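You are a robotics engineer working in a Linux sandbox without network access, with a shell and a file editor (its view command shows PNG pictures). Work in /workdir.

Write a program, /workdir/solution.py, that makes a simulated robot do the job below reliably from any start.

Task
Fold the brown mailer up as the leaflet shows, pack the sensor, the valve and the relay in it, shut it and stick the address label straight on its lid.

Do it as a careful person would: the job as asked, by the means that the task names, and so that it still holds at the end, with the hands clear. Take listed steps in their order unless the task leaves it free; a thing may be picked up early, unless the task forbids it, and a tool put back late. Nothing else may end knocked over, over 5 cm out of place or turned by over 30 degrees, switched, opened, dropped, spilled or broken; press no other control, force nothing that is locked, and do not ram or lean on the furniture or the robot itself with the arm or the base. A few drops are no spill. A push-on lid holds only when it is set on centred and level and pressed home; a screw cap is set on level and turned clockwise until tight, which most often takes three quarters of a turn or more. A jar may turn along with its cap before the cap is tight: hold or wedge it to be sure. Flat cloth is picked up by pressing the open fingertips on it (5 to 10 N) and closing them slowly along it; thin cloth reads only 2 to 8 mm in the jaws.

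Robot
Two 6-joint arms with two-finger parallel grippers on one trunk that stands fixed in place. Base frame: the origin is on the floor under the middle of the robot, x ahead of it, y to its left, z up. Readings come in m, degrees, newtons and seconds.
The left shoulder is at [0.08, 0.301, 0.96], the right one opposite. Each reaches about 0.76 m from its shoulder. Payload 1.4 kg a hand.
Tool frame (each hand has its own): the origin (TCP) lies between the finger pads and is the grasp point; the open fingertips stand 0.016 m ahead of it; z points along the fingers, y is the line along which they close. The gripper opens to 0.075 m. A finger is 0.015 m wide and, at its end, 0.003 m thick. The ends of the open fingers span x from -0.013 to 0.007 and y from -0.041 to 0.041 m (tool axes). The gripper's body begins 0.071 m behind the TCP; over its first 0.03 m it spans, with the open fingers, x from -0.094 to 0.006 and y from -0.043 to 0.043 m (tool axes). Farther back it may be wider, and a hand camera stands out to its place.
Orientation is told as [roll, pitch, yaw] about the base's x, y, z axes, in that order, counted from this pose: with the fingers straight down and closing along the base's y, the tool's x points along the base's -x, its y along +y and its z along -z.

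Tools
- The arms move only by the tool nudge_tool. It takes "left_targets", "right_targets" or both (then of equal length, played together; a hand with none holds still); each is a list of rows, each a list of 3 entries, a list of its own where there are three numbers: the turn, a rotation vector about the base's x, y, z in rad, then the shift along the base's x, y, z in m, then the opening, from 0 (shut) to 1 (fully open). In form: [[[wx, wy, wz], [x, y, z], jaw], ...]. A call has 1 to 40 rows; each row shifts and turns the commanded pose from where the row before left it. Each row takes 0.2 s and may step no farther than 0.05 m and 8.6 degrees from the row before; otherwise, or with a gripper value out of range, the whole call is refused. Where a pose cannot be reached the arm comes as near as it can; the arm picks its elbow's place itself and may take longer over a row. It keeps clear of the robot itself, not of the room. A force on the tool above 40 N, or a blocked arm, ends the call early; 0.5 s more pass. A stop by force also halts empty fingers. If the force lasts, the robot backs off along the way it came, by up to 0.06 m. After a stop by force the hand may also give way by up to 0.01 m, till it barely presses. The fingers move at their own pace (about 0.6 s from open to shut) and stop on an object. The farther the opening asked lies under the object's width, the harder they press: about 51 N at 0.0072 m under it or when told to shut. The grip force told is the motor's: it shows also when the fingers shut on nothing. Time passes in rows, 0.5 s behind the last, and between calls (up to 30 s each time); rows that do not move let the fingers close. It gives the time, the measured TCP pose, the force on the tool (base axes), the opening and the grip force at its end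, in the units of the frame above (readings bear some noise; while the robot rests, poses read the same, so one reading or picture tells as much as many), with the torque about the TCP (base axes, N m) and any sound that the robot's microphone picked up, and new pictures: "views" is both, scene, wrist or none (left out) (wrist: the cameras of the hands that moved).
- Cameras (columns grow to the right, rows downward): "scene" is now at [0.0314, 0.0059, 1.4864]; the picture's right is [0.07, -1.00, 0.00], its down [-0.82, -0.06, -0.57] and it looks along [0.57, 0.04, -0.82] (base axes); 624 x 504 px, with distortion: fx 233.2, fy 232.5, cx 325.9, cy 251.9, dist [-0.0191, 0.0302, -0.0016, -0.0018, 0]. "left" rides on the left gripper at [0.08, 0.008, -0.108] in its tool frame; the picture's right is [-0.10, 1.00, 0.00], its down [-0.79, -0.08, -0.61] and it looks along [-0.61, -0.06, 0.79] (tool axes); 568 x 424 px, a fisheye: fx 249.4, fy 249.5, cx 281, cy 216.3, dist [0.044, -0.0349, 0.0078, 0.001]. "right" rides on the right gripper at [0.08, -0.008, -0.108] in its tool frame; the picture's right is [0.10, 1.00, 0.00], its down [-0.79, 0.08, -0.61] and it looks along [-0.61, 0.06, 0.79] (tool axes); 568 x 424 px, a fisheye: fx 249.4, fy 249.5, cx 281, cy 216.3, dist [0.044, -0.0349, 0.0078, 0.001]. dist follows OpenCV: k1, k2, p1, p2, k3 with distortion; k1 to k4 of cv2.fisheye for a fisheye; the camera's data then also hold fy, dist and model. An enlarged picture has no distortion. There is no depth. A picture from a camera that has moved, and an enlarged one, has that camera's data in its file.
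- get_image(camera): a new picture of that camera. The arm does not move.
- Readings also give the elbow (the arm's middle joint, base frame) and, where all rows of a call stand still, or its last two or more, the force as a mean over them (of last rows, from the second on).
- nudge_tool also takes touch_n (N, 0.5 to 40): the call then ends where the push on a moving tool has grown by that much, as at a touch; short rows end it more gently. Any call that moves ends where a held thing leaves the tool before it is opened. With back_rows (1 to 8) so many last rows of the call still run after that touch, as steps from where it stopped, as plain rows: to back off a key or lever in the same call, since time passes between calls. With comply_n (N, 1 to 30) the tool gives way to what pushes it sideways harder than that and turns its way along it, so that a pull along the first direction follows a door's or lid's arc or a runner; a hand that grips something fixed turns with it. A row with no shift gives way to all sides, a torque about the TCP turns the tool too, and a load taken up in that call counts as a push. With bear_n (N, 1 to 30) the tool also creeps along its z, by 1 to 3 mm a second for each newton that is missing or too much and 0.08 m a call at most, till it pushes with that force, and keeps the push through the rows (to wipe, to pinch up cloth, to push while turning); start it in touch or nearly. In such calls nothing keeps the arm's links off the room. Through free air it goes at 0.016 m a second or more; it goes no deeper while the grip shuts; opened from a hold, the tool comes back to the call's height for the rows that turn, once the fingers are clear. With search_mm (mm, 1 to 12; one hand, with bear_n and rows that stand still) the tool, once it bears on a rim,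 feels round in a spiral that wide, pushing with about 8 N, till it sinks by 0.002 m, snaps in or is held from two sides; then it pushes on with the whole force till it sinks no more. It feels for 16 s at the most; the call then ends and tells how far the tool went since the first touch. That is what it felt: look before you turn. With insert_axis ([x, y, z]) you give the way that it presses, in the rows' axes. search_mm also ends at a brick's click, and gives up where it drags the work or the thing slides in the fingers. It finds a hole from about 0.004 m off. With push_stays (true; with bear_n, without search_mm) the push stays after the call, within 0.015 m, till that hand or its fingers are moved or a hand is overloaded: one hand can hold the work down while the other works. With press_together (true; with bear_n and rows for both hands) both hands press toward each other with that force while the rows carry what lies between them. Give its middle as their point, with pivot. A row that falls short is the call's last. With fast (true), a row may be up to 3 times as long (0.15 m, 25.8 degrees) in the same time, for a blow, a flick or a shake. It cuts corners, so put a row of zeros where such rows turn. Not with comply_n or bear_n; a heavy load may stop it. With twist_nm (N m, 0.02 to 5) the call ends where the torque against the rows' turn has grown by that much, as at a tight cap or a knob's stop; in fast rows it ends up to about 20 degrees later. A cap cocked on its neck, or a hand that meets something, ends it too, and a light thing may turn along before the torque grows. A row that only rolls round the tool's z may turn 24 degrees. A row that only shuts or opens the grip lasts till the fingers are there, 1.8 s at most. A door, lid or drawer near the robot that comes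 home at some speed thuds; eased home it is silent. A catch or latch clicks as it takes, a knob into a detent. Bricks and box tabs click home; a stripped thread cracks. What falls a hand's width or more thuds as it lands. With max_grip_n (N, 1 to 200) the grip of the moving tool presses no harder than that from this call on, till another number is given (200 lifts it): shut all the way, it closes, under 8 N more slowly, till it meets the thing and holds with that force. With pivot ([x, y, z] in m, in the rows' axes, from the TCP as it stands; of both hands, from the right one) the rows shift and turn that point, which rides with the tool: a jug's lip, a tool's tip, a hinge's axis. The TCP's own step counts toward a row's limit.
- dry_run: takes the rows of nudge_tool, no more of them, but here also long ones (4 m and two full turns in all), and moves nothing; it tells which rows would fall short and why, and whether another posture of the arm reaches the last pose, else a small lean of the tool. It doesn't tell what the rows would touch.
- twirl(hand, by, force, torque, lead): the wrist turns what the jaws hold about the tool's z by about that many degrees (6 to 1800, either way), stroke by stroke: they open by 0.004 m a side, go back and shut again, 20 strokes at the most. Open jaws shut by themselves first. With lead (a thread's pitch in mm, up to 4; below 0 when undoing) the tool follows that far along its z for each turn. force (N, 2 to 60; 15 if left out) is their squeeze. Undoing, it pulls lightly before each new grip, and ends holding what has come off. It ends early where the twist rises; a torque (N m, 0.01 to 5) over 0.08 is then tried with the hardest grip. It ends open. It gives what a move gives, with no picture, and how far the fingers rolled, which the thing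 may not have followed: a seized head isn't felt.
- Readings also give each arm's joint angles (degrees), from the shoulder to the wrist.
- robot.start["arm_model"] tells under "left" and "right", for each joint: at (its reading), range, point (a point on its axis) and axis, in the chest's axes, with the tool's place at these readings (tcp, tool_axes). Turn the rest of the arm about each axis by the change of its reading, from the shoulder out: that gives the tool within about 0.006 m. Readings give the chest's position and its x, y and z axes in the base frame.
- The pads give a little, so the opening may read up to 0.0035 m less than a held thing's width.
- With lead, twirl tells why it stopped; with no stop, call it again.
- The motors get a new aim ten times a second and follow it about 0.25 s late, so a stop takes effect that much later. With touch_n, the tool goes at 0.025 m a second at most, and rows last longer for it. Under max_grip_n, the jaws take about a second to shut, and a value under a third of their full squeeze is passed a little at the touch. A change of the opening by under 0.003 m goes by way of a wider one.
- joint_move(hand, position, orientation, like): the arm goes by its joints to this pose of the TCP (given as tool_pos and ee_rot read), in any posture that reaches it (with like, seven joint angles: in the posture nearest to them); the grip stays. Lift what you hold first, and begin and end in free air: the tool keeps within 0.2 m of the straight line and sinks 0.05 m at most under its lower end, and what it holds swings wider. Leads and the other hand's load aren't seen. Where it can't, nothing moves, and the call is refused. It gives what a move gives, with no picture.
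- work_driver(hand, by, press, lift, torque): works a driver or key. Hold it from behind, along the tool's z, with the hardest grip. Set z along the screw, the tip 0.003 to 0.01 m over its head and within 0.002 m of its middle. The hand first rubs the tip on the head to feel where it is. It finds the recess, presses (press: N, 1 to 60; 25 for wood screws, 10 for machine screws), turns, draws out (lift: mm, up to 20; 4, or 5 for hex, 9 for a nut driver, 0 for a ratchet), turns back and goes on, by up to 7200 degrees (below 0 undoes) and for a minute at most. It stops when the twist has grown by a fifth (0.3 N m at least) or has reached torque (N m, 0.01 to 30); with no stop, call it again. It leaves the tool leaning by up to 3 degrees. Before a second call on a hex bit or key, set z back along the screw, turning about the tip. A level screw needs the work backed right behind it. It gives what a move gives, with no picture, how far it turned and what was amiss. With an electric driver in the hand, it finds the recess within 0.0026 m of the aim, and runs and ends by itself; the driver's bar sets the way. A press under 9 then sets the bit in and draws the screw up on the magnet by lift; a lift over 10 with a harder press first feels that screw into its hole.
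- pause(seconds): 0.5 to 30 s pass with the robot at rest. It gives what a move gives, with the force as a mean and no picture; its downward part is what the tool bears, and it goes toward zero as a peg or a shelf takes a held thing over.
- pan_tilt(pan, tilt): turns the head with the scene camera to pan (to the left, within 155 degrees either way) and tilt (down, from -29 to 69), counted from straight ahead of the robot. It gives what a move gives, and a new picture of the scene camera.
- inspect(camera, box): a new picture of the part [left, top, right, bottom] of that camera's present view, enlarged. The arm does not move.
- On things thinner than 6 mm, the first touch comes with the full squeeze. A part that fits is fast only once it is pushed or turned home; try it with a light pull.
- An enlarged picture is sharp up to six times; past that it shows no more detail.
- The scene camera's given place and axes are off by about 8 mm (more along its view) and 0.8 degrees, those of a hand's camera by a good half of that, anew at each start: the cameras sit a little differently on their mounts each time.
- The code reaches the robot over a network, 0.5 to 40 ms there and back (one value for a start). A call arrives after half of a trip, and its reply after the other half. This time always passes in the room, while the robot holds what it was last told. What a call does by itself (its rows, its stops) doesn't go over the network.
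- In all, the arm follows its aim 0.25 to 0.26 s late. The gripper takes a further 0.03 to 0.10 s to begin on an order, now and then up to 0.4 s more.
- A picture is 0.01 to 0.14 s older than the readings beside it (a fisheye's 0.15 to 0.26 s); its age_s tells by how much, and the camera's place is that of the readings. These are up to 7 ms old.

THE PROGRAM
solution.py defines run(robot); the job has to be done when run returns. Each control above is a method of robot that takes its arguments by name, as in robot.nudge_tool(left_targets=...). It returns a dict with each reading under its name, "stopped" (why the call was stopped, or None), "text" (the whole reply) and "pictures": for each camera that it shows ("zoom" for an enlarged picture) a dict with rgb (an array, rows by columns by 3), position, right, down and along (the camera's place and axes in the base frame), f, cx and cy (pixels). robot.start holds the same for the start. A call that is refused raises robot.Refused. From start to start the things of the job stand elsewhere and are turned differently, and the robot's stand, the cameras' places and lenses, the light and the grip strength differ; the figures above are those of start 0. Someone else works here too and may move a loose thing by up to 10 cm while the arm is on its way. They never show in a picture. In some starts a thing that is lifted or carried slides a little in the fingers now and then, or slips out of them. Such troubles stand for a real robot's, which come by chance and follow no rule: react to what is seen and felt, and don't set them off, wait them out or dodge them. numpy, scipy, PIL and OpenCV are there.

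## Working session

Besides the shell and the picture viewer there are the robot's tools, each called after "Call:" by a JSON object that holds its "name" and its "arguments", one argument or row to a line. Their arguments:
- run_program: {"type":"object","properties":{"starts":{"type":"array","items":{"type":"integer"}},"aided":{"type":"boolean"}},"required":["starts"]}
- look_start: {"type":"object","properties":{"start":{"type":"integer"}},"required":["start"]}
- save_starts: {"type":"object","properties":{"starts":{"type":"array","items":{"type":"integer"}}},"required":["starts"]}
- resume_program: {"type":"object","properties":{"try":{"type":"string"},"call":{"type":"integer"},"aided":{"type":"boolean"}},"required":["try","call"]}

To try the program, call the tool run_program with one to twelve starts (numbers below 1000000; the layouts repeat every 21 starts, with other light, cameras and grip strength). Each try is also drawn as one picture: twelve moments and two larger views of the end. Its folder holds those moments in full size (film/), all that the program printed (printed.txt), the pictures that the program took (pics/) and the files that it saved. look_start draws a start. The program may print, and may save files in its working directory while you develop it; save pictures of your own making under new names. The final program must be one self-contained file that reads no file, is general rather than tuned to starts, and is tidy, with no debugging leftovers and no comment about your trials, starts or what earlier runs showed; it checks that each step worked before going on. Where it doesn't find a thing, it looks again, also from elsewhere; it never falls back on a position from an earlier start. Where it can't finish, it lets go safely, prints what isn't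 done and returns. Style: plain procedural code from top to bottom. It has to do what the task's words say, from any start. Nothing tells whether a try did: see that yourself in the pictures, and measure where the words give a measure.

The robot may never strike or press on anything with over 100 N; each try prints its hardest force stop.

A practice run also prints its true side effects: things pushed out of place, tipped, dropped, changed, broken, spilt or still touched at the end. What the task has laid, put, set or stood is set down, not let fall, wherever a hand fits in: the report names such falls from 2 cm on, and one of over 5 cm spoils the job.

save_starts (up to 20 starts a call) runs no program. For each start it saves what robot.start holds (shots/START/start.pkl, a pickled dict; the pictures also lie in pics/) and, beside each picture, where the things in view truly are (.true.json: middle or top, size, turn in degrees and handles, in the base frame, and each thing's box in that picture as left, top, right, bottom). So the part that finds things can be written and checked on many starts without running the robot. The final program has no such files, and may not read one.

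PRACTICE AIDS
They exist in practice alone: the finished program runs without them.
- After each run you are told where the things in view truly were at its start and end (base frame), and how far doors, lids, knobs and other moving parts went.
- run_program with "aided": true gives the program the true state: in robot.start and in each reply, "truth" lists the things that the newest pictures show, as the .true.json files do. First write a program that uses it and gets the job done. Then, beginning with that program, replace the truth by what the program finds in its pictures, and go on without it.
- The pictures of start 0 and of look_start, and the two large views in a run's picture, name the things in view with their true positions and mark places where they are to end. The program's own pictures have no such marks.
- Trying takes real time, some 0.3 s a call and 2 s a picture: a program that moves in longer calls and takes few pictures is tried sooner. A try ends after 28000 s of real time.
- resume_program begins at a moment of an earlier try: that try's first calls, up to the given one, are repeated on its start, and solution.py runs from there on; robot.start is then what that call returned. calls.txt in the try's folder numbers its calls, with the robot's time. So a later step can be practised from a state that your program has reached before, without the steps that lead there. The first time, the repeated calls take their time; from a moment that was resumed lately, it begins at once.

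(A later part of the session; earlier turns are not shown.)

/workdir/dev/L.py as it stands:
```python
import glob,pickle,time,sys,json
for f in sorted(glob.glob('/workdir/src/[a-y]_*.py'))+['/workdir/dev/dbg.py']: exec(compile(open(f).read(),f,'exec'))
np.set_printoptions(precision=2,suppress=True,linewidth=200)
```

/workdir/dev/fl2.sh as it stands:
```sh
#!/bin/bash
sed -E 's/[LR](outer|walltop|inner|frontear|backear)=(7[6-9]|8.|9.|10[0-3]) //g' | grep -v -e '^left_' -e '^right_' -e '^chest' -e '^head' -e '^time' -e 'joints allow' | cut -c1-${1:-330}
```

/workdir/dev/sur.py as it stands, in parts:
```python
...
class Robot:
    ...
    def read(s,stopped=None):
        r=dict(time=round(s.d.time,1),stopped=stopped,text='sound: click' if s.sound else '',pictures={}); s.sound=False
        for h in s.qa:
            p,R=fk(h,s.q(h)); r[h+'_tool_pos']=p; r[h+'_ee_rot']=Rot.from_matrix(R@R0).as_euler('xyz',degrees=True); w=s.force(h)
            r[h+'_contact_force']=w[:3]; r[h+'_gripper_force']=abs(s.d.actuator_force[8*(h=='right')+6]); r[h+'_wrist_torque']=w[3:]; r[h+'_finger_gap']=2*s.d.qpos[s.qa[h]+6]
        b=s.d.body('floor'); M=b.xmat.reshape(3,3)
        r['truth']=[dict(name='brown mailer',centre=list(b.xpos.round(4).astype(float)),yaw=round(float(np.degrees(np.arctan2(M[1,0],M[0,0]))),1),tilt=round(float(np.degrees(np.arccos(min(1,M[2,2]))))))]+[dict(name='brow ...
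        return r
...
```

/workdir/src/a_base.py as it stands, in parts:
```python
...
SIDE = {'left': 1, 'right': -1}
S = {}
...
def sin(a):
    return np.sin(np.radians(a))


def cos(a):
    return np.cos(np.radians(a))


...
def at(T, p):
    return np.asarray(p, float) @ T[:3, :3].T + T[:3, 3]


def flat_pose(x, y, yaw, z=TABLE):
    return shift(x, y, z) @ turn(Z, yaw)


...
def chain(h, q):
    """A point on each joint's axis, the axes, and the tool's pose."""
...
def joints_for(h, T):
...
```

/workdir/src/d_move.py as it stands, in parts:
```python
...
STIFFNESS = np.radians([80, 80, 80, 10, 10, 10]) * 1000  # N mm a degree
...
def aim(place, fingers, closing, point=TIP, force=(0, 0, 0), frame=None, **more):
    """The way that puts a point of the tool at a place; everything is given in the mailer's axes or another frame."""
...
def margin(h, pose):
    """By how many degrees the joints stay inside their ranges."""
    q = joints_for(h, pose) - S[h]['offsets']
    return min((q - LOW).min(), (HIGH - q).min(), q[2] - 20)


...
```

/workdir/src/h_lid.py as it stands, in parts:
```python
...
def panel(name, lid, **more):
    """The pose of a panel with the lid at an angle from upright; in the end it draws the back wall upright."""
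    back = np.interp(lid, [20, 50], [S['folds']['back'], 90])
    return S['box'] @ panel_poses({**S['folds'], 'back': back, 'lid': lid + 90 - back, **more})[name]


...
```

View /workdir/scratch/leaf.png

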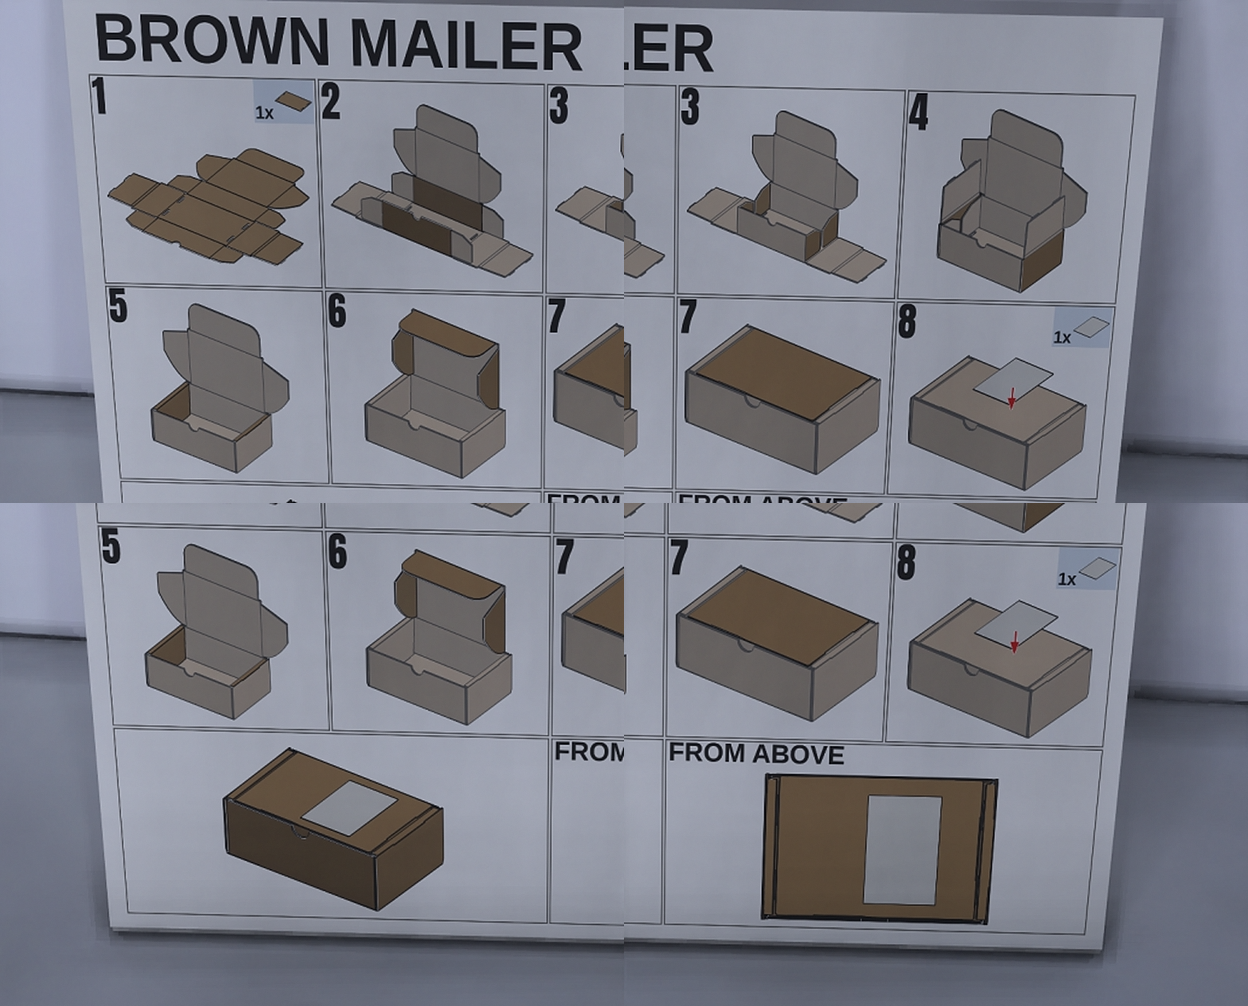

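```bash
cd /workdir; for r in 050 051; do echo == $r; cat runs/${r}_start1/printed.txt | dev/fl2.sh 230 | head -32; done; grep -n -i "lid\|tuck" runs/051_start1/*.txt | grep -v printed | head -5; ls runs/051_start1 | head -30
```

```text
== 050
[294] steer [-1.5  6.2 -2.5] [2.9 2.2 7.8] | tuckflap=49 Rlidwing=92 lid=7 front=91 Llidwing=91 back=84 box[-7. -8.  1.] y1 t0
[295] steer [-1.   4.5 -2.5] [ 3.9 -2.1  9.5] | tuckflap=64 Rlidwing=92 lid=11 Llidwing=91 front=91 back=84 box[-7. -8.  1.] y1 t0
[296] steer [-1.2  3.  -2.5] [ 4.6 -5.2 11.3] | tuckflap=73 Rlidwing=92 lid=16 Llidwing=91 front=91 back=84 box[-7. -8.  1.] y1 t0
[297] steer [-1.1  1.6 -3.1] [ 5.4 -7.4 13. ] | tuckflap=85 lid=18 Rlidwing=92 Llidwing=91 front=91 back=84 box[-7. -8.  1.] y1 t0
[298] steer [ -5.1  17.3 -10.3] [ 6.2 -8.5 15.2] | tuckflap=89 lid=2 Llidwing=91 Rlidwing=92 front=91 back=84 box[-8. -9.  1.] y2 t0
[299] steer [-6.8  5.8 -6.8] [  9.8 -20.6  22.3] | tuckflap=49 lid=12 Rlidwing=92 Llidwing=91 front=91 box[-8. -9.  1.] y2 t0
[300] steer [-6.7  9.5  0.9] [ 14.5 -24.7  27.1] | tuckflap=49 lid=11 Llidwing=91 Rlidwing=92 front=91 box[ -8. -11.   2.] y3 t0
[301] bent | tuckflap=49 lid=11 Llidwing=91 Rlidwing=92 front=91 box[ -8. -11.   2.] y3 t0
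[302]  l at [ -8.3   6.8 148.5] miss [-8.3 17.3  0.3] rot [10.9  5.7  3.6] F [-4.1  6.9  1.7] gap 49.5 grip 22
[303] swing | tuckflap=57 lid=4 Llidwing=91 Rlidwing=92 front=91 back=84 box[-10. -17.   2.] y6 t1
[304]  l at [ -7.2 -27.8 128.7] miss [-7.2  9.9 15.8] rot [7.8 5.  6.6] F [1.4 8.5 1.2] gap 48.5 grip 20
[305] swing | tuckflap=55 lid=18 Rlidwing=92 Llidwing=91 front=91 box[-11. -20.   1.] y7 t0
[306]  l at [ -1.6 -49.5 111.3] miss [-1.6 -2.7 26.9] rot [5.7 2.7 6.2] F [-0.6  3.2  5.5] gap 47.3 grip 14
[307] swing | tuckflap=43 Rlidwing=92 lid=38 Llidwing=91 front=91 box[-11. -20.   1.] y7 t0
[308]  l at [  4.3 -29.7 114.3] miss [  4.3 -19.4  19. ] rot [2.8 2.2 3.2] F [-2.3  1.6  2.5] gap 74.9 grip 2
[309] let go | tuckflap=18 Rlidwing=92 lid=59 front=91 Llidwing=91 box[-11. -20.   1.] y7 t0
[310] pressed l at [  0.5 -56.6  70.1] miss [  0.5 -40.6   1.6] rot [-1.9  3.7  1.4] F [-0.1 -0.2 14.5] gap 74.9 grip 0
[311] pressed | tuckflap=6 Rlidwing=92 front=91 lid=88 Llidwing=91 box[-11. -20.   1.] y7 t0
[314] end | Rlidwing=92 Llidwing=91 box[ -8. -20.   1.] y8 t0
CHECKPOINT shut call 314 t 566.4
[316] later | Rlidwing=92 Llidwing=91 box[ -8. -20.   1.] y8 t0
== 051
[292] look left [ 0.3 -0.3 -0.7  0.1  0.1  0.6  0.   0.   0.4 -0.8  0.3] 0.71 | tuckflap=45 Rlidwing=92 front=91 Llidwing=91 back=84 box[-7. -8.  1.] y1 t0
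[297] steer [-0.9  2.4 -1.6] [ 2.3 -0.1  8.1] | tuckflap=46 Rlidwing=92 lid=5 front=91 Llidwing=91 back=84 box[-8. -8.  1.] y2 t0
[299] (np.float64(-1.5060544596534573), np.float64(49.148825770165175)) | tuckflap=46 Rlidwing=92 lid=5 front=91 Llidwing=91 back=84 box[-8. -8.  1.] y2 t0
[300] steer [-2.9  4.8 -1.8] [ 2.9 -1.5  9. ] | tuckflap=52 Rlidwing=92 lid=11 front=91 Llidwing=91 back=84 box[-8. -8.  1.] y2 t0
[302] (np.float64(3.431157621207783), np.float64(59.95735480847098)) | tuckflap=52 Rlidwing=92 lid=11 front=91 Llidwing=91 back=84 box[-8. -8.  1.] y2 t0
[303] steer [-1.3  3.5 -1.1] [ 4.6 -4.4 10.1] | tuckflap=62 Rlidwing=92 lid=17 Llidwing=91 front=91 back=84 box[-8. -8.  1.] y2 t0
[305] (np.float64(7.402388374036766), np.float64(70.76588384677679)) | tuckflap=62 Rlidwing=92 lid=17 Llidwing=91 front=91 back=84 box[-8. -8.  1.] y2 t0
[306] steer [-1.3 -0.7  0.4] [ 5.4 -6.5 10.8] | tuckflap=69 Rlidwing=92 lid=22 Llidwing=91 front=91 back=84 box[-8. -8.  1.] y2 t0
[308] (np.float64(10.914606375318499), np.float64(81.57441288508258)) | tuckflap=69 Rlidwing=92 lid=22 Llidwing=91 front=91 back=84 box[-8. -8.  1.] y2 t0
[309] steer [ 0.8 -1.6 -0.1] [ 6.2 -6.1 10.6] | tuckflap=74 Rlidwing=92 lid=30 Llidwing=91 front=91 back=84 box[-8. -8.  1.] y2 t0
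[311] (np.float64(14.135621162995655), np.float64(92.38294192338839)) | tuckflap=59 Rlidwing=92 lid=33 Llidwing=91 front=91 back=84 box[-8. -8.  1.] y2 t0
[312] steer [ 0.9 -4.5  1.1] [ 5.7 -5.1 10.6] | Rlidwing=92 tuckflap=51 lid=40 Llidwing=91 front=91 back=84 box[-8. -8.  1.] y2 t0
[314] (np.float64(17.14795277500721), np.float64(103.1914709616942)) | Rlidwing=92 tuckflap=50 lid=41 Llidwing=91 front=91 back=84 box[-8. -8.  1.] y2 t0
[315] steer [-1.1  5.3 -2.9] [ 5.1 -2.4 10. ] | Rlidwing=92 lid=43 tuckflap=45 Llidwing=91 front=91 back=84 box[-8. -8.  1.] y2 t0
[317] (np.float64(20.0), np.float64(114.0)) | lid=41 Rlidwing=92 tuckflap=45 Llidwing=91 front=91 back=84 box[-8. -8.  1.] y2 t0
[318] bent | lid=41 Rlidwing=92 tuckflap=45 Llidwing=91 front=91 back=84 box[-8. -8.  1.] y2 t0
[319]  l at [ -3.4  13.6 141.4] miss [ -3.4  11.  -11.2] rot [3.9 2.5 1. ] F [1.  5.4 0.6] gap 38.0 grip 0
[320] swing | lid=42 Rlidwing=92 tuckflap=45 Llidwing=91 front=91 back=84 box[-8. -8.  1.] y2 t0
[321]  l at [ -8.3 -49.6 112.3] miss [ -8.3 -16.1  -7.1] rot [-2.1  2.9  0.5] F [1.3 1.8 1.4] gap 38.2 grip 0
[322] swing | Rlidwing=92 tuckflap=44 lid=70 Llidwing=91 front=91 box[-8. -8.  1.] y2 t0
[323]  l at [ -8.4 -65.9  83.7] miss [ -8.4 -19.8  -7.7] rot [-3.2  2.7  0.1] F [0.  0.1 2.4] gap 38.2 grip 1
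[324] swing | tuckflap=44 Rlidwing=92 lid=81 front=91 Llidwing=91 box[-8. -8.  1.] y2 t0
[325]  l at [ -7.  -36.9  86.4] miss [ -7.  -20.  -11.3] rot [-2.9  2.3  0.3] F [-2.2 -2.2  2.3] gap 75.1 grip 0
[326] let go | tuckflap=45 Rlidwing=92 front=91 lid=83 Llidwing=91 box[-8. -8.  1.] y2 t0
[327] pressed l at [-10.  -40.9  63.1] miss [-10.  -17.9  -5.4] rot [-2.2  2.8  1.1] F [-4.8 -3.9 20.8] gap 75.0 grip 0
[328] pressed | tuckflap=-19 front=91 Rlidwing=92 lid=94 Llidwing=91 box[-8. -8.  1.] y2 t0
[331] end | Rlidwing=92 Llidwing=91 box[-13.  -4.   1.] y-3 t0
CHECKPOINT shut call 331 t 575.2
[333] later | Rlidwing=92 Llidwing=91 box[-13.  -4.   1.] y-3 t0
calls.txt
ck_shut.n
ck_shut.txt
film
film.png
log.pkl
o292.jpg
o292.pkl
o299.jpg
o302.jpg
o305.jpg
o308.jpg
o311.jpg
o314.jpg
o317.jpg
o318.jpg
o320.jpg
o322.jpg
o324.jpg
o326.jpg
o328.jpg
o331.jpg
o333.jpg
pics
printed.txt
solution.py
```

```bash
cd /workdir; cat dev/sur.py
```

```text
"""Offline stand-in for the robot and the blank (own rough model)."""
import numpy as np, mujoco, cv2, copy
from scipy.spatial.transform import Rotation as Rot
from scipy.spatial import ConvexHull
K={}; exec(open('/workdir/dev/core2.py').read(),K)
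ik,fk,chain,R0=K['ik'],K['fk'],K['chain'],K['R0']
KP=np.array([80,80,80,10,10,10.]); KD=np.array([5,5,5,1.0,0.8,0.5]); FR=np.radians(K['BAND'])*KP
def rect(x0,x1,y0,y1): return [(x0,y0),(x1,y0),(x1,y1),(x0,y1)]
def panels():
    P=[('floor',None,None,None,0,[rect(-93,93,-59,59)])]
    P+=[('front wall','floor',(0,-59),(-1,0),180,[rect(-90,90,-123.5,-60.5)]),('back wall','floor',(0,59),(1,0),180,[rect(-90,90,60.5,123.5)]),
        ('lid','back wall',(0,124),(1,0),165,[rect(-82.7,82.7,125,239)]),
        ('tuck flap','lid',(0,239),(1,0),155,[[(-77.5,240),(77.5,240),(77.5,281),(72,294),(60,299),(-60,299),(-72,294),(-77.5,281)]])]
    for s,n in ((-1,'left'),(1,'right')):
        m=lambda L:[(s*x,y) for x,y in L]; ax=(0,-s)
        ear=[(91,62.5),(141,62.5),(144,66),(144,107),(120,119.5),(91,121)]
        P+=[(n+' front ear','front wall',(s*90,0),ax,58,[m([(x,-y) for x,y in ear])]),(n+' back ear','back wall',(s*90,0),ax,58,[m(ear)]),
            (n+' outer wall','floor',(s*93,0),ax,121,[m([(94.5,-59),(99,-60.5),(158.5,-60.5),(158.5,60.5),(99,60.5),(94.5,59)])]),
            (n+' wall top',n+' outer wall',(s*158.5,0),ax,113,[m(rect(158.5,165,-56.5,56.5))]),
            (n+' inner wall',n+' wall top',(s*165,0),ax,113,[m([(165,-56.5),(227.7,-53.7),(227.7,53.7),(165,56.5)])]),
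            (n+' lid wing','lid',(s*82.7,0),ax,107,[m([(83.5,126),(95,128),(108,136),(123,153),(138,176),(138,214.5),(83.5,233)])])]
    return P
PAN=panels()
def fmt(a): return ' '.join('%.6g'%x for x in np.ravel(a))
def quat(R): return fmt(np.roll(Rot.from_matrix(R).as_quat(),1))
def cyl(a,b,r,n=10):
    a,b=np.array(a,float),np.array(b,float); d=(b-a)/np.linalg.norm(b-a); u=np.cross(d,[.3,.5,.8]); u/=np.linalg.norm(u); v=np.cross(d,u)
    t=np.arange(n)*2*np.pi/n; c=r*(np.outer(np.cos(t),u)+np.outer(np.sin(t),v)); return np.vstack([a+c,b+c])
def box(x0,x1,y0,y1,z0,z1): return np.array([(x,y,z) for x in(x0,x1) for y in(y0,y1) for z in(z0,z1)],float)
def sec(z,x0,x1,y0,y1): return [(x,y,z) for x in(x0,x1) for y in(y0,y1)]
FSEC=[sec(16,-6,6,0,2.5),sec(-8,-27,6.5,0.5,7),sec(-24,-43,7,2,15),sec(-46,-72,7,3.5,29),sec(-62,-96,7,4,29)]
class Refused(Exception): pass
class Robot:
    Refused=Refused
    def __init__(s,pose=(0.37,0,-90),k=0.0075,mu_t=0.47,mu_f=1.0,mu_c=0.35,offs=None,angles={},q0=None,dens=0.5,parts=(),imp=100):
        s.mesh=[]; s.col=[]
        def geom(V,col,extra='',name=None):
            s.mesh.append(np.array(V,float)/1000); s.col.append(col); i=len(s.mesh)-1
            return f'<geom type="mesh" mesh="m{i}" name="{name or "g"}#{i}" {extra}/>'
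        def arm(h):
            g=K['SIGN'][h]; ct='contype="%d" conaffinity="%d" priority="2" friction="%g 0.005 0.0001" condim="4"'%((2,5,mu_f) if g>0 else (4,3,mu_f))
            J=lambda i,ax:f'<joint name="{h}{i}" axis="{fmt(ax)}" damping="{KD[i]}" frictionloss="{FR[i]}" armature="{0.03 if i<3 else 0.004}" solreffriction="0.004 1" solimpfriction="0.99 0.999 0.001"/>'
            Bd=lambda p,m:f'<body pos="{fmt(np.array(p)/1000)}" gravcomp="1">'+f'<inertial pos="0 0 0" mass="{m}" diaginertia="0.002 0.002 0.002"/>'
            dk,wh=(70,70,80),(225,225,235)
            x=Bd((60,300*g,960),0.3)+J(0,(0,0,-g))+Bd((20,0,0),0.8)+J(1,(0,1,0))+geom(cyl((0,0,0),(0,0,264),38),wh,ct,h+' upper')
            x+=Bd((0,0,264),1.0)+J(2,(0,1,0))+geom(cyl((40,0,55),(245,0,60),32),wh,ct,h+' forearm')
            x+=Bd((245,0,60),0.5)+J(3,(0,1,0))+geom(cyl((0,-35,0),(0,35,0),32),dk,ct,h+' j4')+geom(cyl((JM[0],0,-74),(JM[1],0,-74),32),dk,ct,h+' j5')+geom(cyl((10,0,0),(JM[0]+15,0,-60),26),dk,ct,h+' j45')
            x+=Bd((0,0,-74),0.35)+J(4,(g,0,0))+Bd((0,0,0),0.4)+J(5,(0,0,g))
            x+=f'<body name="{h}tcp" pos="{fmt(R0@[0.044,0,0.1663])}" quat="{quat(R0)}" gravcomp="1"><inertial pos="-0.04 0 -0.1" mass="0.4" diaginertia="0.001 0.001 0.001"/>'
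            x+=geom(cyl((-44,0,-84),(-44,0,-192),31),dk,ct,h+' wrist')+geom(box(-96,7,-45,45,-84,-62),dk,ct,h+' palm')+geom(box(-94,-72,-17,17,-110,-84),dk,ct,h+' palm2')
            x+=geom(cyl((75,0,-120),(102,0,-120),14,6),(60,60,160),ct,h+' cam')+geom(box(0,80,-5,5,-126,-118),(60,60,160),ct,h+' post')
            for f in(1,-1):
                x+=f'<body gravcomp="1"><inertial pos="0 0 -0.03" mass="0.06" diaginertia="1e-4 1e-4 1e-4"/><joint name="{h}f{f}" type="slide" axis="0 {f} 0" damping="60" armature="0.5" range="0 0.0375"/>'
                for a,b in zip(FSEC,FSEC[1:]): x+=geom(np.array(a+b)*[1,f,1],(50,50,55) if f>0 else (100,60,60),ct,h+(' tip' if a is FSEC[0] else ' finger'))
                x+='</body>'
            return x+'</body>'*7
        def pan(name):
            n,par,o,ax,w,polys=next(p for p in PAN if p[0]==name)
            x=f'<body name="{n}" pos="{pose[0]} {pose[1]} 0.7415" euler="0 0 {np.radians(pose[2])}"><freejoint/>' if par is None else f'<body name="{n}"><joint name="{n}" pos="{o[0]/1000} {o[1]/1000} 0" axis="{ax[0]} {ax[1]} 0" stiffness="{k*w}" damping="{k*w*0.01}" armature="2e-5" range="-1.0 3.0"/>'
            for pl in polys: x+=geom([(a,b,z) for a,b in pl for z in(-1.5,1.5)],(190,150,100),f'density="{dens/0.003}" contype="1" conaffinity="15" friction="{mu_c}"',n)
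            return x+''.join(pan(p[0]) for p in PAN if p[1]==name)+'</body>'
        JM=(30,92)
        body=arm('left')+arm('right')+pan('floor')
        for nm,size,p,yaw,col in parts:
            body+=f'<body name="{nm}" pos="{p[0]} {p[1]} {0.74+size[2]/2000}" euler="0 0 {np.radians(yaw)}"><freejoint/>'+geom(box(-size[0]/2,size[0]/2,-size[1]/2,size[1]/2,-size[2]/2,size[2]/2),col,'mass="0.04" contype="1" conaffinity="15" friction="0.5"',nm)+'</body>'
        xml=f'''<mujoco><compiler angle="radian"/><option timestep="0.002" integrator="implicitfast" cone="elliptic" impratio="{imp}"><flag multiccd="enable"/></option>
<default><geom solref="0.005 1" solimp="0.95 0.99 0.001"/></default><asset>{''.join(f'<mesh name="m{i}" vertex="{fmt(V)}"/>' for i,V in enumerate(s.mesh))}</asset>
<worldbody><geom name="table#" type="plane" size="1 1 1" pos="0 0 0.74" contype="8" conaffinity="7" priority="1" friction="{mu_t}"/>{body}</worldbody>
<contact>{''.join(f'<exclude body1="{n} outer wall" body2="{n} inner wall"/>' for n in('left','right'))}</contact>
<equality>{''.join(f'<joint joint1="{h}f1" joint2="{h}f-1" solref="0.004 1"/>' for h in('left','right'))}</equality>
<actuator>{''.join(''.join(f'<position joint="{h}{i}" kp="{KP[i]}"/>' for i in range(6))+''.join(f'<position joint="{h}f{f}" kp="14000" forcerange="-51 51"/>' for f in(1,-1)) for h in('left','right'))}</actuator></mujoco>'''
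        s.m=m=mujoco.MjModel.from_xml_string(xml); s.d=d=mujoco.MjData(m)
        s.off=np.array([0,0,90,90,90,0.]); s.offs=offs or {h:np.zeros(6) for h in('left','right')}
        s.qa={h:m.joint(h+'0').qposadr[0] for h in('left','right')}; s.cmd={}; s.jaw={}; s.jt={}; s.qt={}
        for h in s.qa:
            s.cmd[h]=(np.array([0.30,0.33*K['SIGN'][h],0.955]),R0.copy()); s.qt[h]=ik(h,*s.cmd[h]); s.jaw[h]=s.jt[h]=1.
            d.qpos[s.qa[h]:s.qa[h]+8]=np.r_[np.radians(s.qt[h]-s.off+s.offs[h]),0.0375,0.0375]
        s.hn=[p[0] for p in PAN[1:]]; s.ha=np.array([m.joint(n).qposadr[0] for n in s.hn]); s.latched=set(); s.hj=np.array([m.joint(n).id for n in s.hn]); s.k0=m.jnt_stiffness[s.hj].copy(); s.amax=np.array([max(12.5,(abs(angles.get(n,0))+7)/0.56) for n in s.hn])
        for n,a in angles.items(): d.qpos[m.joint(n).qposadr[0]]=m.qpos_spring[m.joint(n).qposadr[0]]=np.radians(a)
        s.frames=[]; s.fdt=None; s.hits={}; s.calls=0; s.hull=[ConvexHull(m.mesh_vert[m.mesh_vertadr[i]:m.mesh_vertadr[i]+m.mesh_vertnum[i]]) for i in range(m.nmesh)]
        s.tick(10); s.start=s.read()
    def save(s): return copy.deepcopy((s.d.qpos.copy(),s.d.qvel.copy(),s.m.qpos_spring.copy(),s.amax,s.cmd,s.jaw,s.jt,s.qt,s.latched,s.d.time))
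    def load(s,st):
        s.d.qpos[:],s.d.qvel[:],s.m.qpos_spring[:],s.amax,s.cmd,s.jaw,s.jt,s.qt,s.latched,s.d.time=copy.deepcopy(st); s.tick(1); s.start=s.read()
    def tick(s,n,goal=None):
        m,d=s.m,s.d; goal=goal or {h:ik(h,*s.cmd[h]) for h in s.qa}
        for _ in range(n):
            for j,h in enumerate(s.qa):
                s.qt[h]=s.qt[h]+(goal[h]-s.qt[h])*0.15; s.jt[h]+=np.clip(s.jaw[h]-s.jt[h],-0.033,0.033)
                d.ctrl[8*j:8*j+8]=np.r_[np.radians(s.qt[h]-s.off+s.offs[h]),[s.jt[h]*0.0375-(0.0036 if s.jt[h]<0.005 else 0)]*2]
            mujoco.mj_step(m,d,10)
            a=np.degrees(d.qpos[s.ha]); r=np.degrees(m.qpos_spring[s.ha]); el=0.44*s.amax+7; r2=np.clip(r,np.minimum(a-np.maximum(el,0.44*a+7),1e9),a+el)
            m.qpos_spring[s.ha]=np.radians(r2); s.amax=np.maximum(s.amax,abs(a)); m.jnt_stiffness[s.hj]=s.k0*np.minimum(1,(12.5+s.hard*(s.amax-12.5))/(0.44*s.amax+7))
            for n_ in('left','right'):
                i=[s.hn.index(n_+x) for x in(' outer wall',' wall top',' inner wall')]
                if n_ not in s.latched and a[i[1]]+a[i[2]]>176 and abs(a[i[0]]-90)<6: s.latched.add(n_); s.sound=True
                if n_ in s.latched:
                    m.qpos_spring[s.ha[i]]=np.pi/2
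                    for x in i: m.jnt_stiffness[m.joint(s.hn[x]).id]=3.
            f=np.zeros(6)
            if int(d.time*50+.5)%3==0:
              for i in range(d.ncon):
                g=sorted(m.geom(x).name.split('#')[0] for x in d.contact.geom[i])
                if any(x.split()[-1] in('upper','forearm','j4','j5','j45','wrist','palm','palm2','cam','post','finger') for x in g):
                    mujoco.mj_contactForce(m,d,i,f); key=' / '.join(g)
                    if f[0]>0.3: s.warn(key,f[0])
            if s.fdt and d.time>=s.fnext: s.snap(); s.fnext=d.time+s.fdt
    sound=False; hard=0.0
    def film(s,dt): s.fdt=dt; s.fnext=s.d.time; s.frames=[]
    def snap(s,tag=''): s.frames.append((s.d.geom_xpos.copy(),s.d.geom_xmat.copy(),'%.1f %s'%(s.d.time,tag)))
    def q(s,h): return np.degrees(s.d.qpos[s.qa[h]:s.qa[h]+6])+s.off-s.offs[h]
    def force(s,h):
        P,ax,p,R=chain(h,s.q(h)); J=np.cross(ax,p-P); v=s.m.joint(h+'0').dofadr[0]; return np.r_[-np.linalg.lstsq(J,KP*np.radians(s.qt[h]-s.q(h))-KD*s.d.qvel[v:v+6],rcond=None)[0],0,0,0]
    def read(s,stopped=None):
        r=dict(time=round(s.d.time,1),stopped=stopped,text='sound: click' if s.sound else '',pictures={}); s.sound=False
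        for h in s.qa:
            p,R=fk(h,s.q(h)); r[h+'_tool_pos']=p; r[h+'_ee_rot']=Rot.from_matrix(R@R0).as_euler('xyz',degrees=True); w=s.force(h)
            r[h+'_contact_force']=w[:3]; r[h+'_gripper_force']=abs(s.d.actuator_force[8*(h=='right')+6]); r[h+'_wrist_torque']=w[3:]; r[h+'_finger_gap']=2*s.d.qpos[s.qa[h]+6]
        b=s.d.body('floor'); M=b.xmat.reshape(3,3)
        r['truth']=[dict(name='brown mailer',centre=list(b.xpos.round(4).astype(float)),yaw=round(float(np.degrees(np.arctan2(M[1,0],M[0,0]))),1),tilt=round(float(np.degrees(np.arccos(min(1,M[2,2]))))))]+[dict(name='brown mailer '+n,now=round(float(np.degrees(a)),1)) for n,a in zip(s.hn,s.d.qpos[s.ha])]
        return r
    def nudge_tool(s,left_targets=None,right_targets=None,**kw):
        T={h:t for h,t in(('left',left_targets),('right',right_targets)) if t}; s.calls+=1
        if 'max_grip_n' in kw:
            for h in T:
                for f in (6,7): s.m.actuator_forcerange[8*(h=='right')+f]=np.array([-1,1])*min(51,kw['max_grip_n'])
        for i in range(len(next(iter(T.values())))):
            for _ in range(5):
                for h in T:
                    w,t,s.jaw[h]=T[h][i]; s.cmd[h]=(s.cmd[h][0]+np.array(t)/5,K['rv'](np.array(w)/5)@s.cmd[h][1])
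                s.tick(2)
            s.guard()
            if max(np.linalg.norm(s.force(h)[:3]) for h in T)>40:
                for h in T: s.cmd[h]=fk(h,s.q(h))
                s.tick(25); return s.read('force')
        s.tick(28); return s.read()
    def guard(s):
        if not hasattr(s,'d2'): s.d2=mujoco.MjData(s.m); s.gg={h:[g for g in range(s.m.ngeom) if s.m.geom_contype[g]==c and s.m.geom(g).name.split('#')[0].split()[-1] not in('tip','finger')] for h,c in(('left',2),('right',4))}
        d=s.d2; m=s.m
        for h in s.qa:
            q=ik(h,*s.cmd[h]); d.qpos[s.qa[h]:s.qa[h]+6]=np.radians(q-s.off); p,R=fk(h,s.q(h))
            o=max(np.linalg.norm(p-s.cmd[h][0])/0.11,np.degrees(Rot.from_matrix(R@s.cmd[h][1].T).magnitude())/22)
            if o>1 and np.linalg.norm(s.d.qvel[m.joint(h+'0').dofadr[0]:][:6])<0.3: s.warn('BLOCK '+h,o)
            mg=min((q-K['LO']).min(),(K['HI']-q).min())
            if mg<2: s.warn('LIMIT %s q%d'%(h,np.argmin(np.minimum(q-K['LO'],K['HI']-q))+1),2-mg)
        for a in s.gg['left']:
            for b in s.gg['right']:
                if np.linalg.norm(d.geom_xpos[a]-d.geom_xpos[b])<m.geom_rbound[a]+m.geom_rbound[b]+0.02:
                    x=mujoco.mj_geomDistance(m,d,a,b,0.03,None)
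                    if x<0.008 and x!=0: s.warn('GUARD '+m.geom(a).name.split('#')[0]+'/'+m.geom(b).name.split('#')[0],8-1000*x)
        for h in s.qa:
            for g in s.gg[h]:
                P=s.hull[m.geom_dataid[g]].points@d.geom_xmat[g].reshape(3,3).T+d.geom_xpos[g]; k=(abs(P[:,1])<0.2)&(P[:,2]<1.0)
                if k.any() and P[k,0].min()<s.bodyx: s.warn('BODY '+m.geom(g).name.split('#')[0],1000*(s.bodyx-P[k,0].min()))
    bodyx=0.16
    def warn(s,k,v):
        if v>s.hits.get(k,(0,))[0]: s.hits[k]=(round(float(v),1),round(s.d.time))
    def pause(s,seconds): s.tick(int(min(seconds,2)*50)); return s.read()
    def inspect(s,**kw): return s.read()
    get_image=inspect
    def draw(s,fr,az,el,c,sc,W=400,H=330):
        xp,xm,tag=fr; v=np.array([K['cd'](el)*K['cd'](az),K['cd'](el)*K['sd'](az),-K['sd'](el)]); r=np.cross(v,[0,0,1.]); r/=np.linalg.norm(r); dn=np.cross(v,r)
        im=np.full((H,W,3),205,'u1'); zb=np.full((H,W),1e9,'f4'); Lg=-v*0.6+[0.2,0.3,0.7]
        for g in range(1,s.m.ngeom):
            i=s.m.geom_dataid[g]; hl=s.hull[i]; M=xm[g].reshape(3,3); P=(hl.points@M.T+xp[g]-c)@np.array([r,dn,v]).T*sc+[W/2,H/2,0]; N=hl.equations[:,:3]@M.T
            for t,n in zip(hl.simplices,N):
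                if n@v>-1e-3: continue
                Q=P[t]; x0,y0=np.maximum(Q[:,:2].min(0).astype(int)-1,0); x1,y1=np.minimum(Q[:,:2].max(0).astype(int)+2,[W,H])
                if x1<=x0 or y1<=y0: continue
                mk=np.zeros((y1-y0,x1-x0),'u1'); cv2.fillConvexPoly(mk,((Q[:,:2]-[x0,y0])*16).astype('i4'),1,8,4)
                z=np.clip(Q[0,2]-((np.arange(x0,x1)[None]-Q[0,0])*(n@r)+(np.arange(y0,y1)[:,None]-Q[0,1])*(n@dn))/(n@v),Q[:,2].min(),Q[:,2].max())
                ok=(mk>0)&(z<zb[y0:y1,x0:x1]); zb[y0:y1,x0:x1][ok]=z[ok]; im[y0:y1,x0:x1][ok]=np.clip(np.array(s.col[i])*(0.65+0.45*(n@Lg)),0,255)
        e=np.zeros((H,W),bool); e[1:]|=abs(np.diff(zb,axis=0))>6; e[:,1:]|=abs(np.diff(zb,axis=1))>6; im[e]=(im[e]*0.35).astype('u1')
        cv2.putText(im,tag,(3,13),0,0.45,(200,0,0)); return im
    def sheet(s,views=((0,35),),c=(0.37,0,0.83),sc=850,cols=4,n=12,out='/workdir/scratch/m.png',**kw):
        F=s.frames if len(s.frames)<=n else [s.frames[int(i)] for i in np.linspace(0,len(s.frames)-1,n)]
        I=[s.draw(f,*v,np.array(c),sc,**kw) for f in F for v in views]; I+=[I[0]*0]*(-len(I)%cols)
        cv2.imwrite(out,np.vstack([np.hstack(I[i:i+cols]) for i in range(0,len(I),cols)])[...,::-1])
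def contacts(s,thr=0.4):
    f=np.zeros(6); o={}
    for i in range(s.d.ncon):
        g=' / '.join(sorted(s.m.geom(x).name.split('#')[0] for x in s.d.contact.geom[i])); mujoco.mj_contactForce(s.m,s.d,i,f)
        if f[0]>thr and 'table' not in g: o[g]=round(o.get(g,0)+float(f[0]),1)
    return o
Robot.contacts=contacts
```

```bash
cd /workdir; cat > /tmp/t.py <<'E'
exec(open('/workdir/dev/L.py').read())
for h in SIDE: S[h]=dict(offsets=np.zeros(6))
def comp(h,w):
    q=joints_for(h,w['pose']); P,A,T=chain(h,q); J=np.cross(A,at(T,w['point'])-P); R=S['box'][:3,:3]
    return R.T@(J.T@np.diag(np.radians(1)/STIFFNESS)@J)@R
for bx,by in((387,0),(420,0),(387,-40)):
  S['box']=flat_pose(bx,by,-88); S['folds']=dict(back=84)
  for slant in(30,45,60):
    o=[]
    for lid in(-6,-20,-30,-40):
        def pinch(t): return aim([-38,274,1.5],[sin(slant),-cos(slant),0],-Z,frame=panel('tuck',lid,tuck=t))
        o.append(max([a for a in range(60,150,2) if margin('left',pinch(a)['pose'])>1],default=0))
    print(bx,by,slant,o)
S['box']=flat_pose(387,0,-88)
for sl in(0,20,45):
  for lean,p in((-12,(-20,30,190)),(10,(-20,0,160)),(45,(-20,-50,80))):
    w=aim(p,X*np.tan(np.radians(sl))+Y*sin(lean)-Z*cos(lean),Y*cos(lean)+Z*sin(lean))
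    print(sl,lean,round(margin('left',w['pose'])),comp('left',w).round(1).tolist())
E
python3 /tmp/t.py
```

```text
387 0 30 [90, 106, 116, 126]
387 0 45 [88, 104, 114, 124]
387 0 60 [88, 102, 114, 124]
420 0 30 [92, 108, 118, 128]
420 0 45 [90, 106, 116, 126]
420 0 60 [90, 106, 116, 128]
387 -40 30 [94, 108, 118, 128]
387 -40 45 [90, 106, 116, 126]
387 -40 60 [90, 104, 116, 126]
0 -12 -21 [[6.1, 0.5, -0.9], [0.5, 6.4, -0.9], [-0.9, -0.9, 2.9]]
0 10 22 [[6.9, 0.9, 0.2], [0.9, 6.0, 1.4], [0.2, 1.4, 3.1]]
0 45 47 [[6.8, 0.2, 1.0], [0.2, 2.9, 2.2], [1.0, 2.2, 4.0]]
20 -12 1 [[6.0, 0.5, 0.8], [0.5, 7.1, -0.2], [0.8, -0.2, 3.2]]
20 10 45 [[6.7, 0.9, 2.1], [0.9, 6.8, 2.4], [2.1, 2.4, 3.7]]
20 45 36 [[7.1, -0.1, 2.8], [-0.1, 3.3, 2.9], [2.8, 2.9, 4.9]]
45 -12 34 [[4.3, -0.0, 2.1], [-0.0, 6.9, 0.7], [2.1, 0.7, 4.3]]
45 10 57 [[4.6, 0.1, 3.1], [0.1, 7.1, 2.9], [3.1, 2.9, 5.3]]
45 45 18 [[5.4, -0.5, 3.9], [-0.5, 4.5, 3.5], [3.9, 3.5, 7.4]]
```

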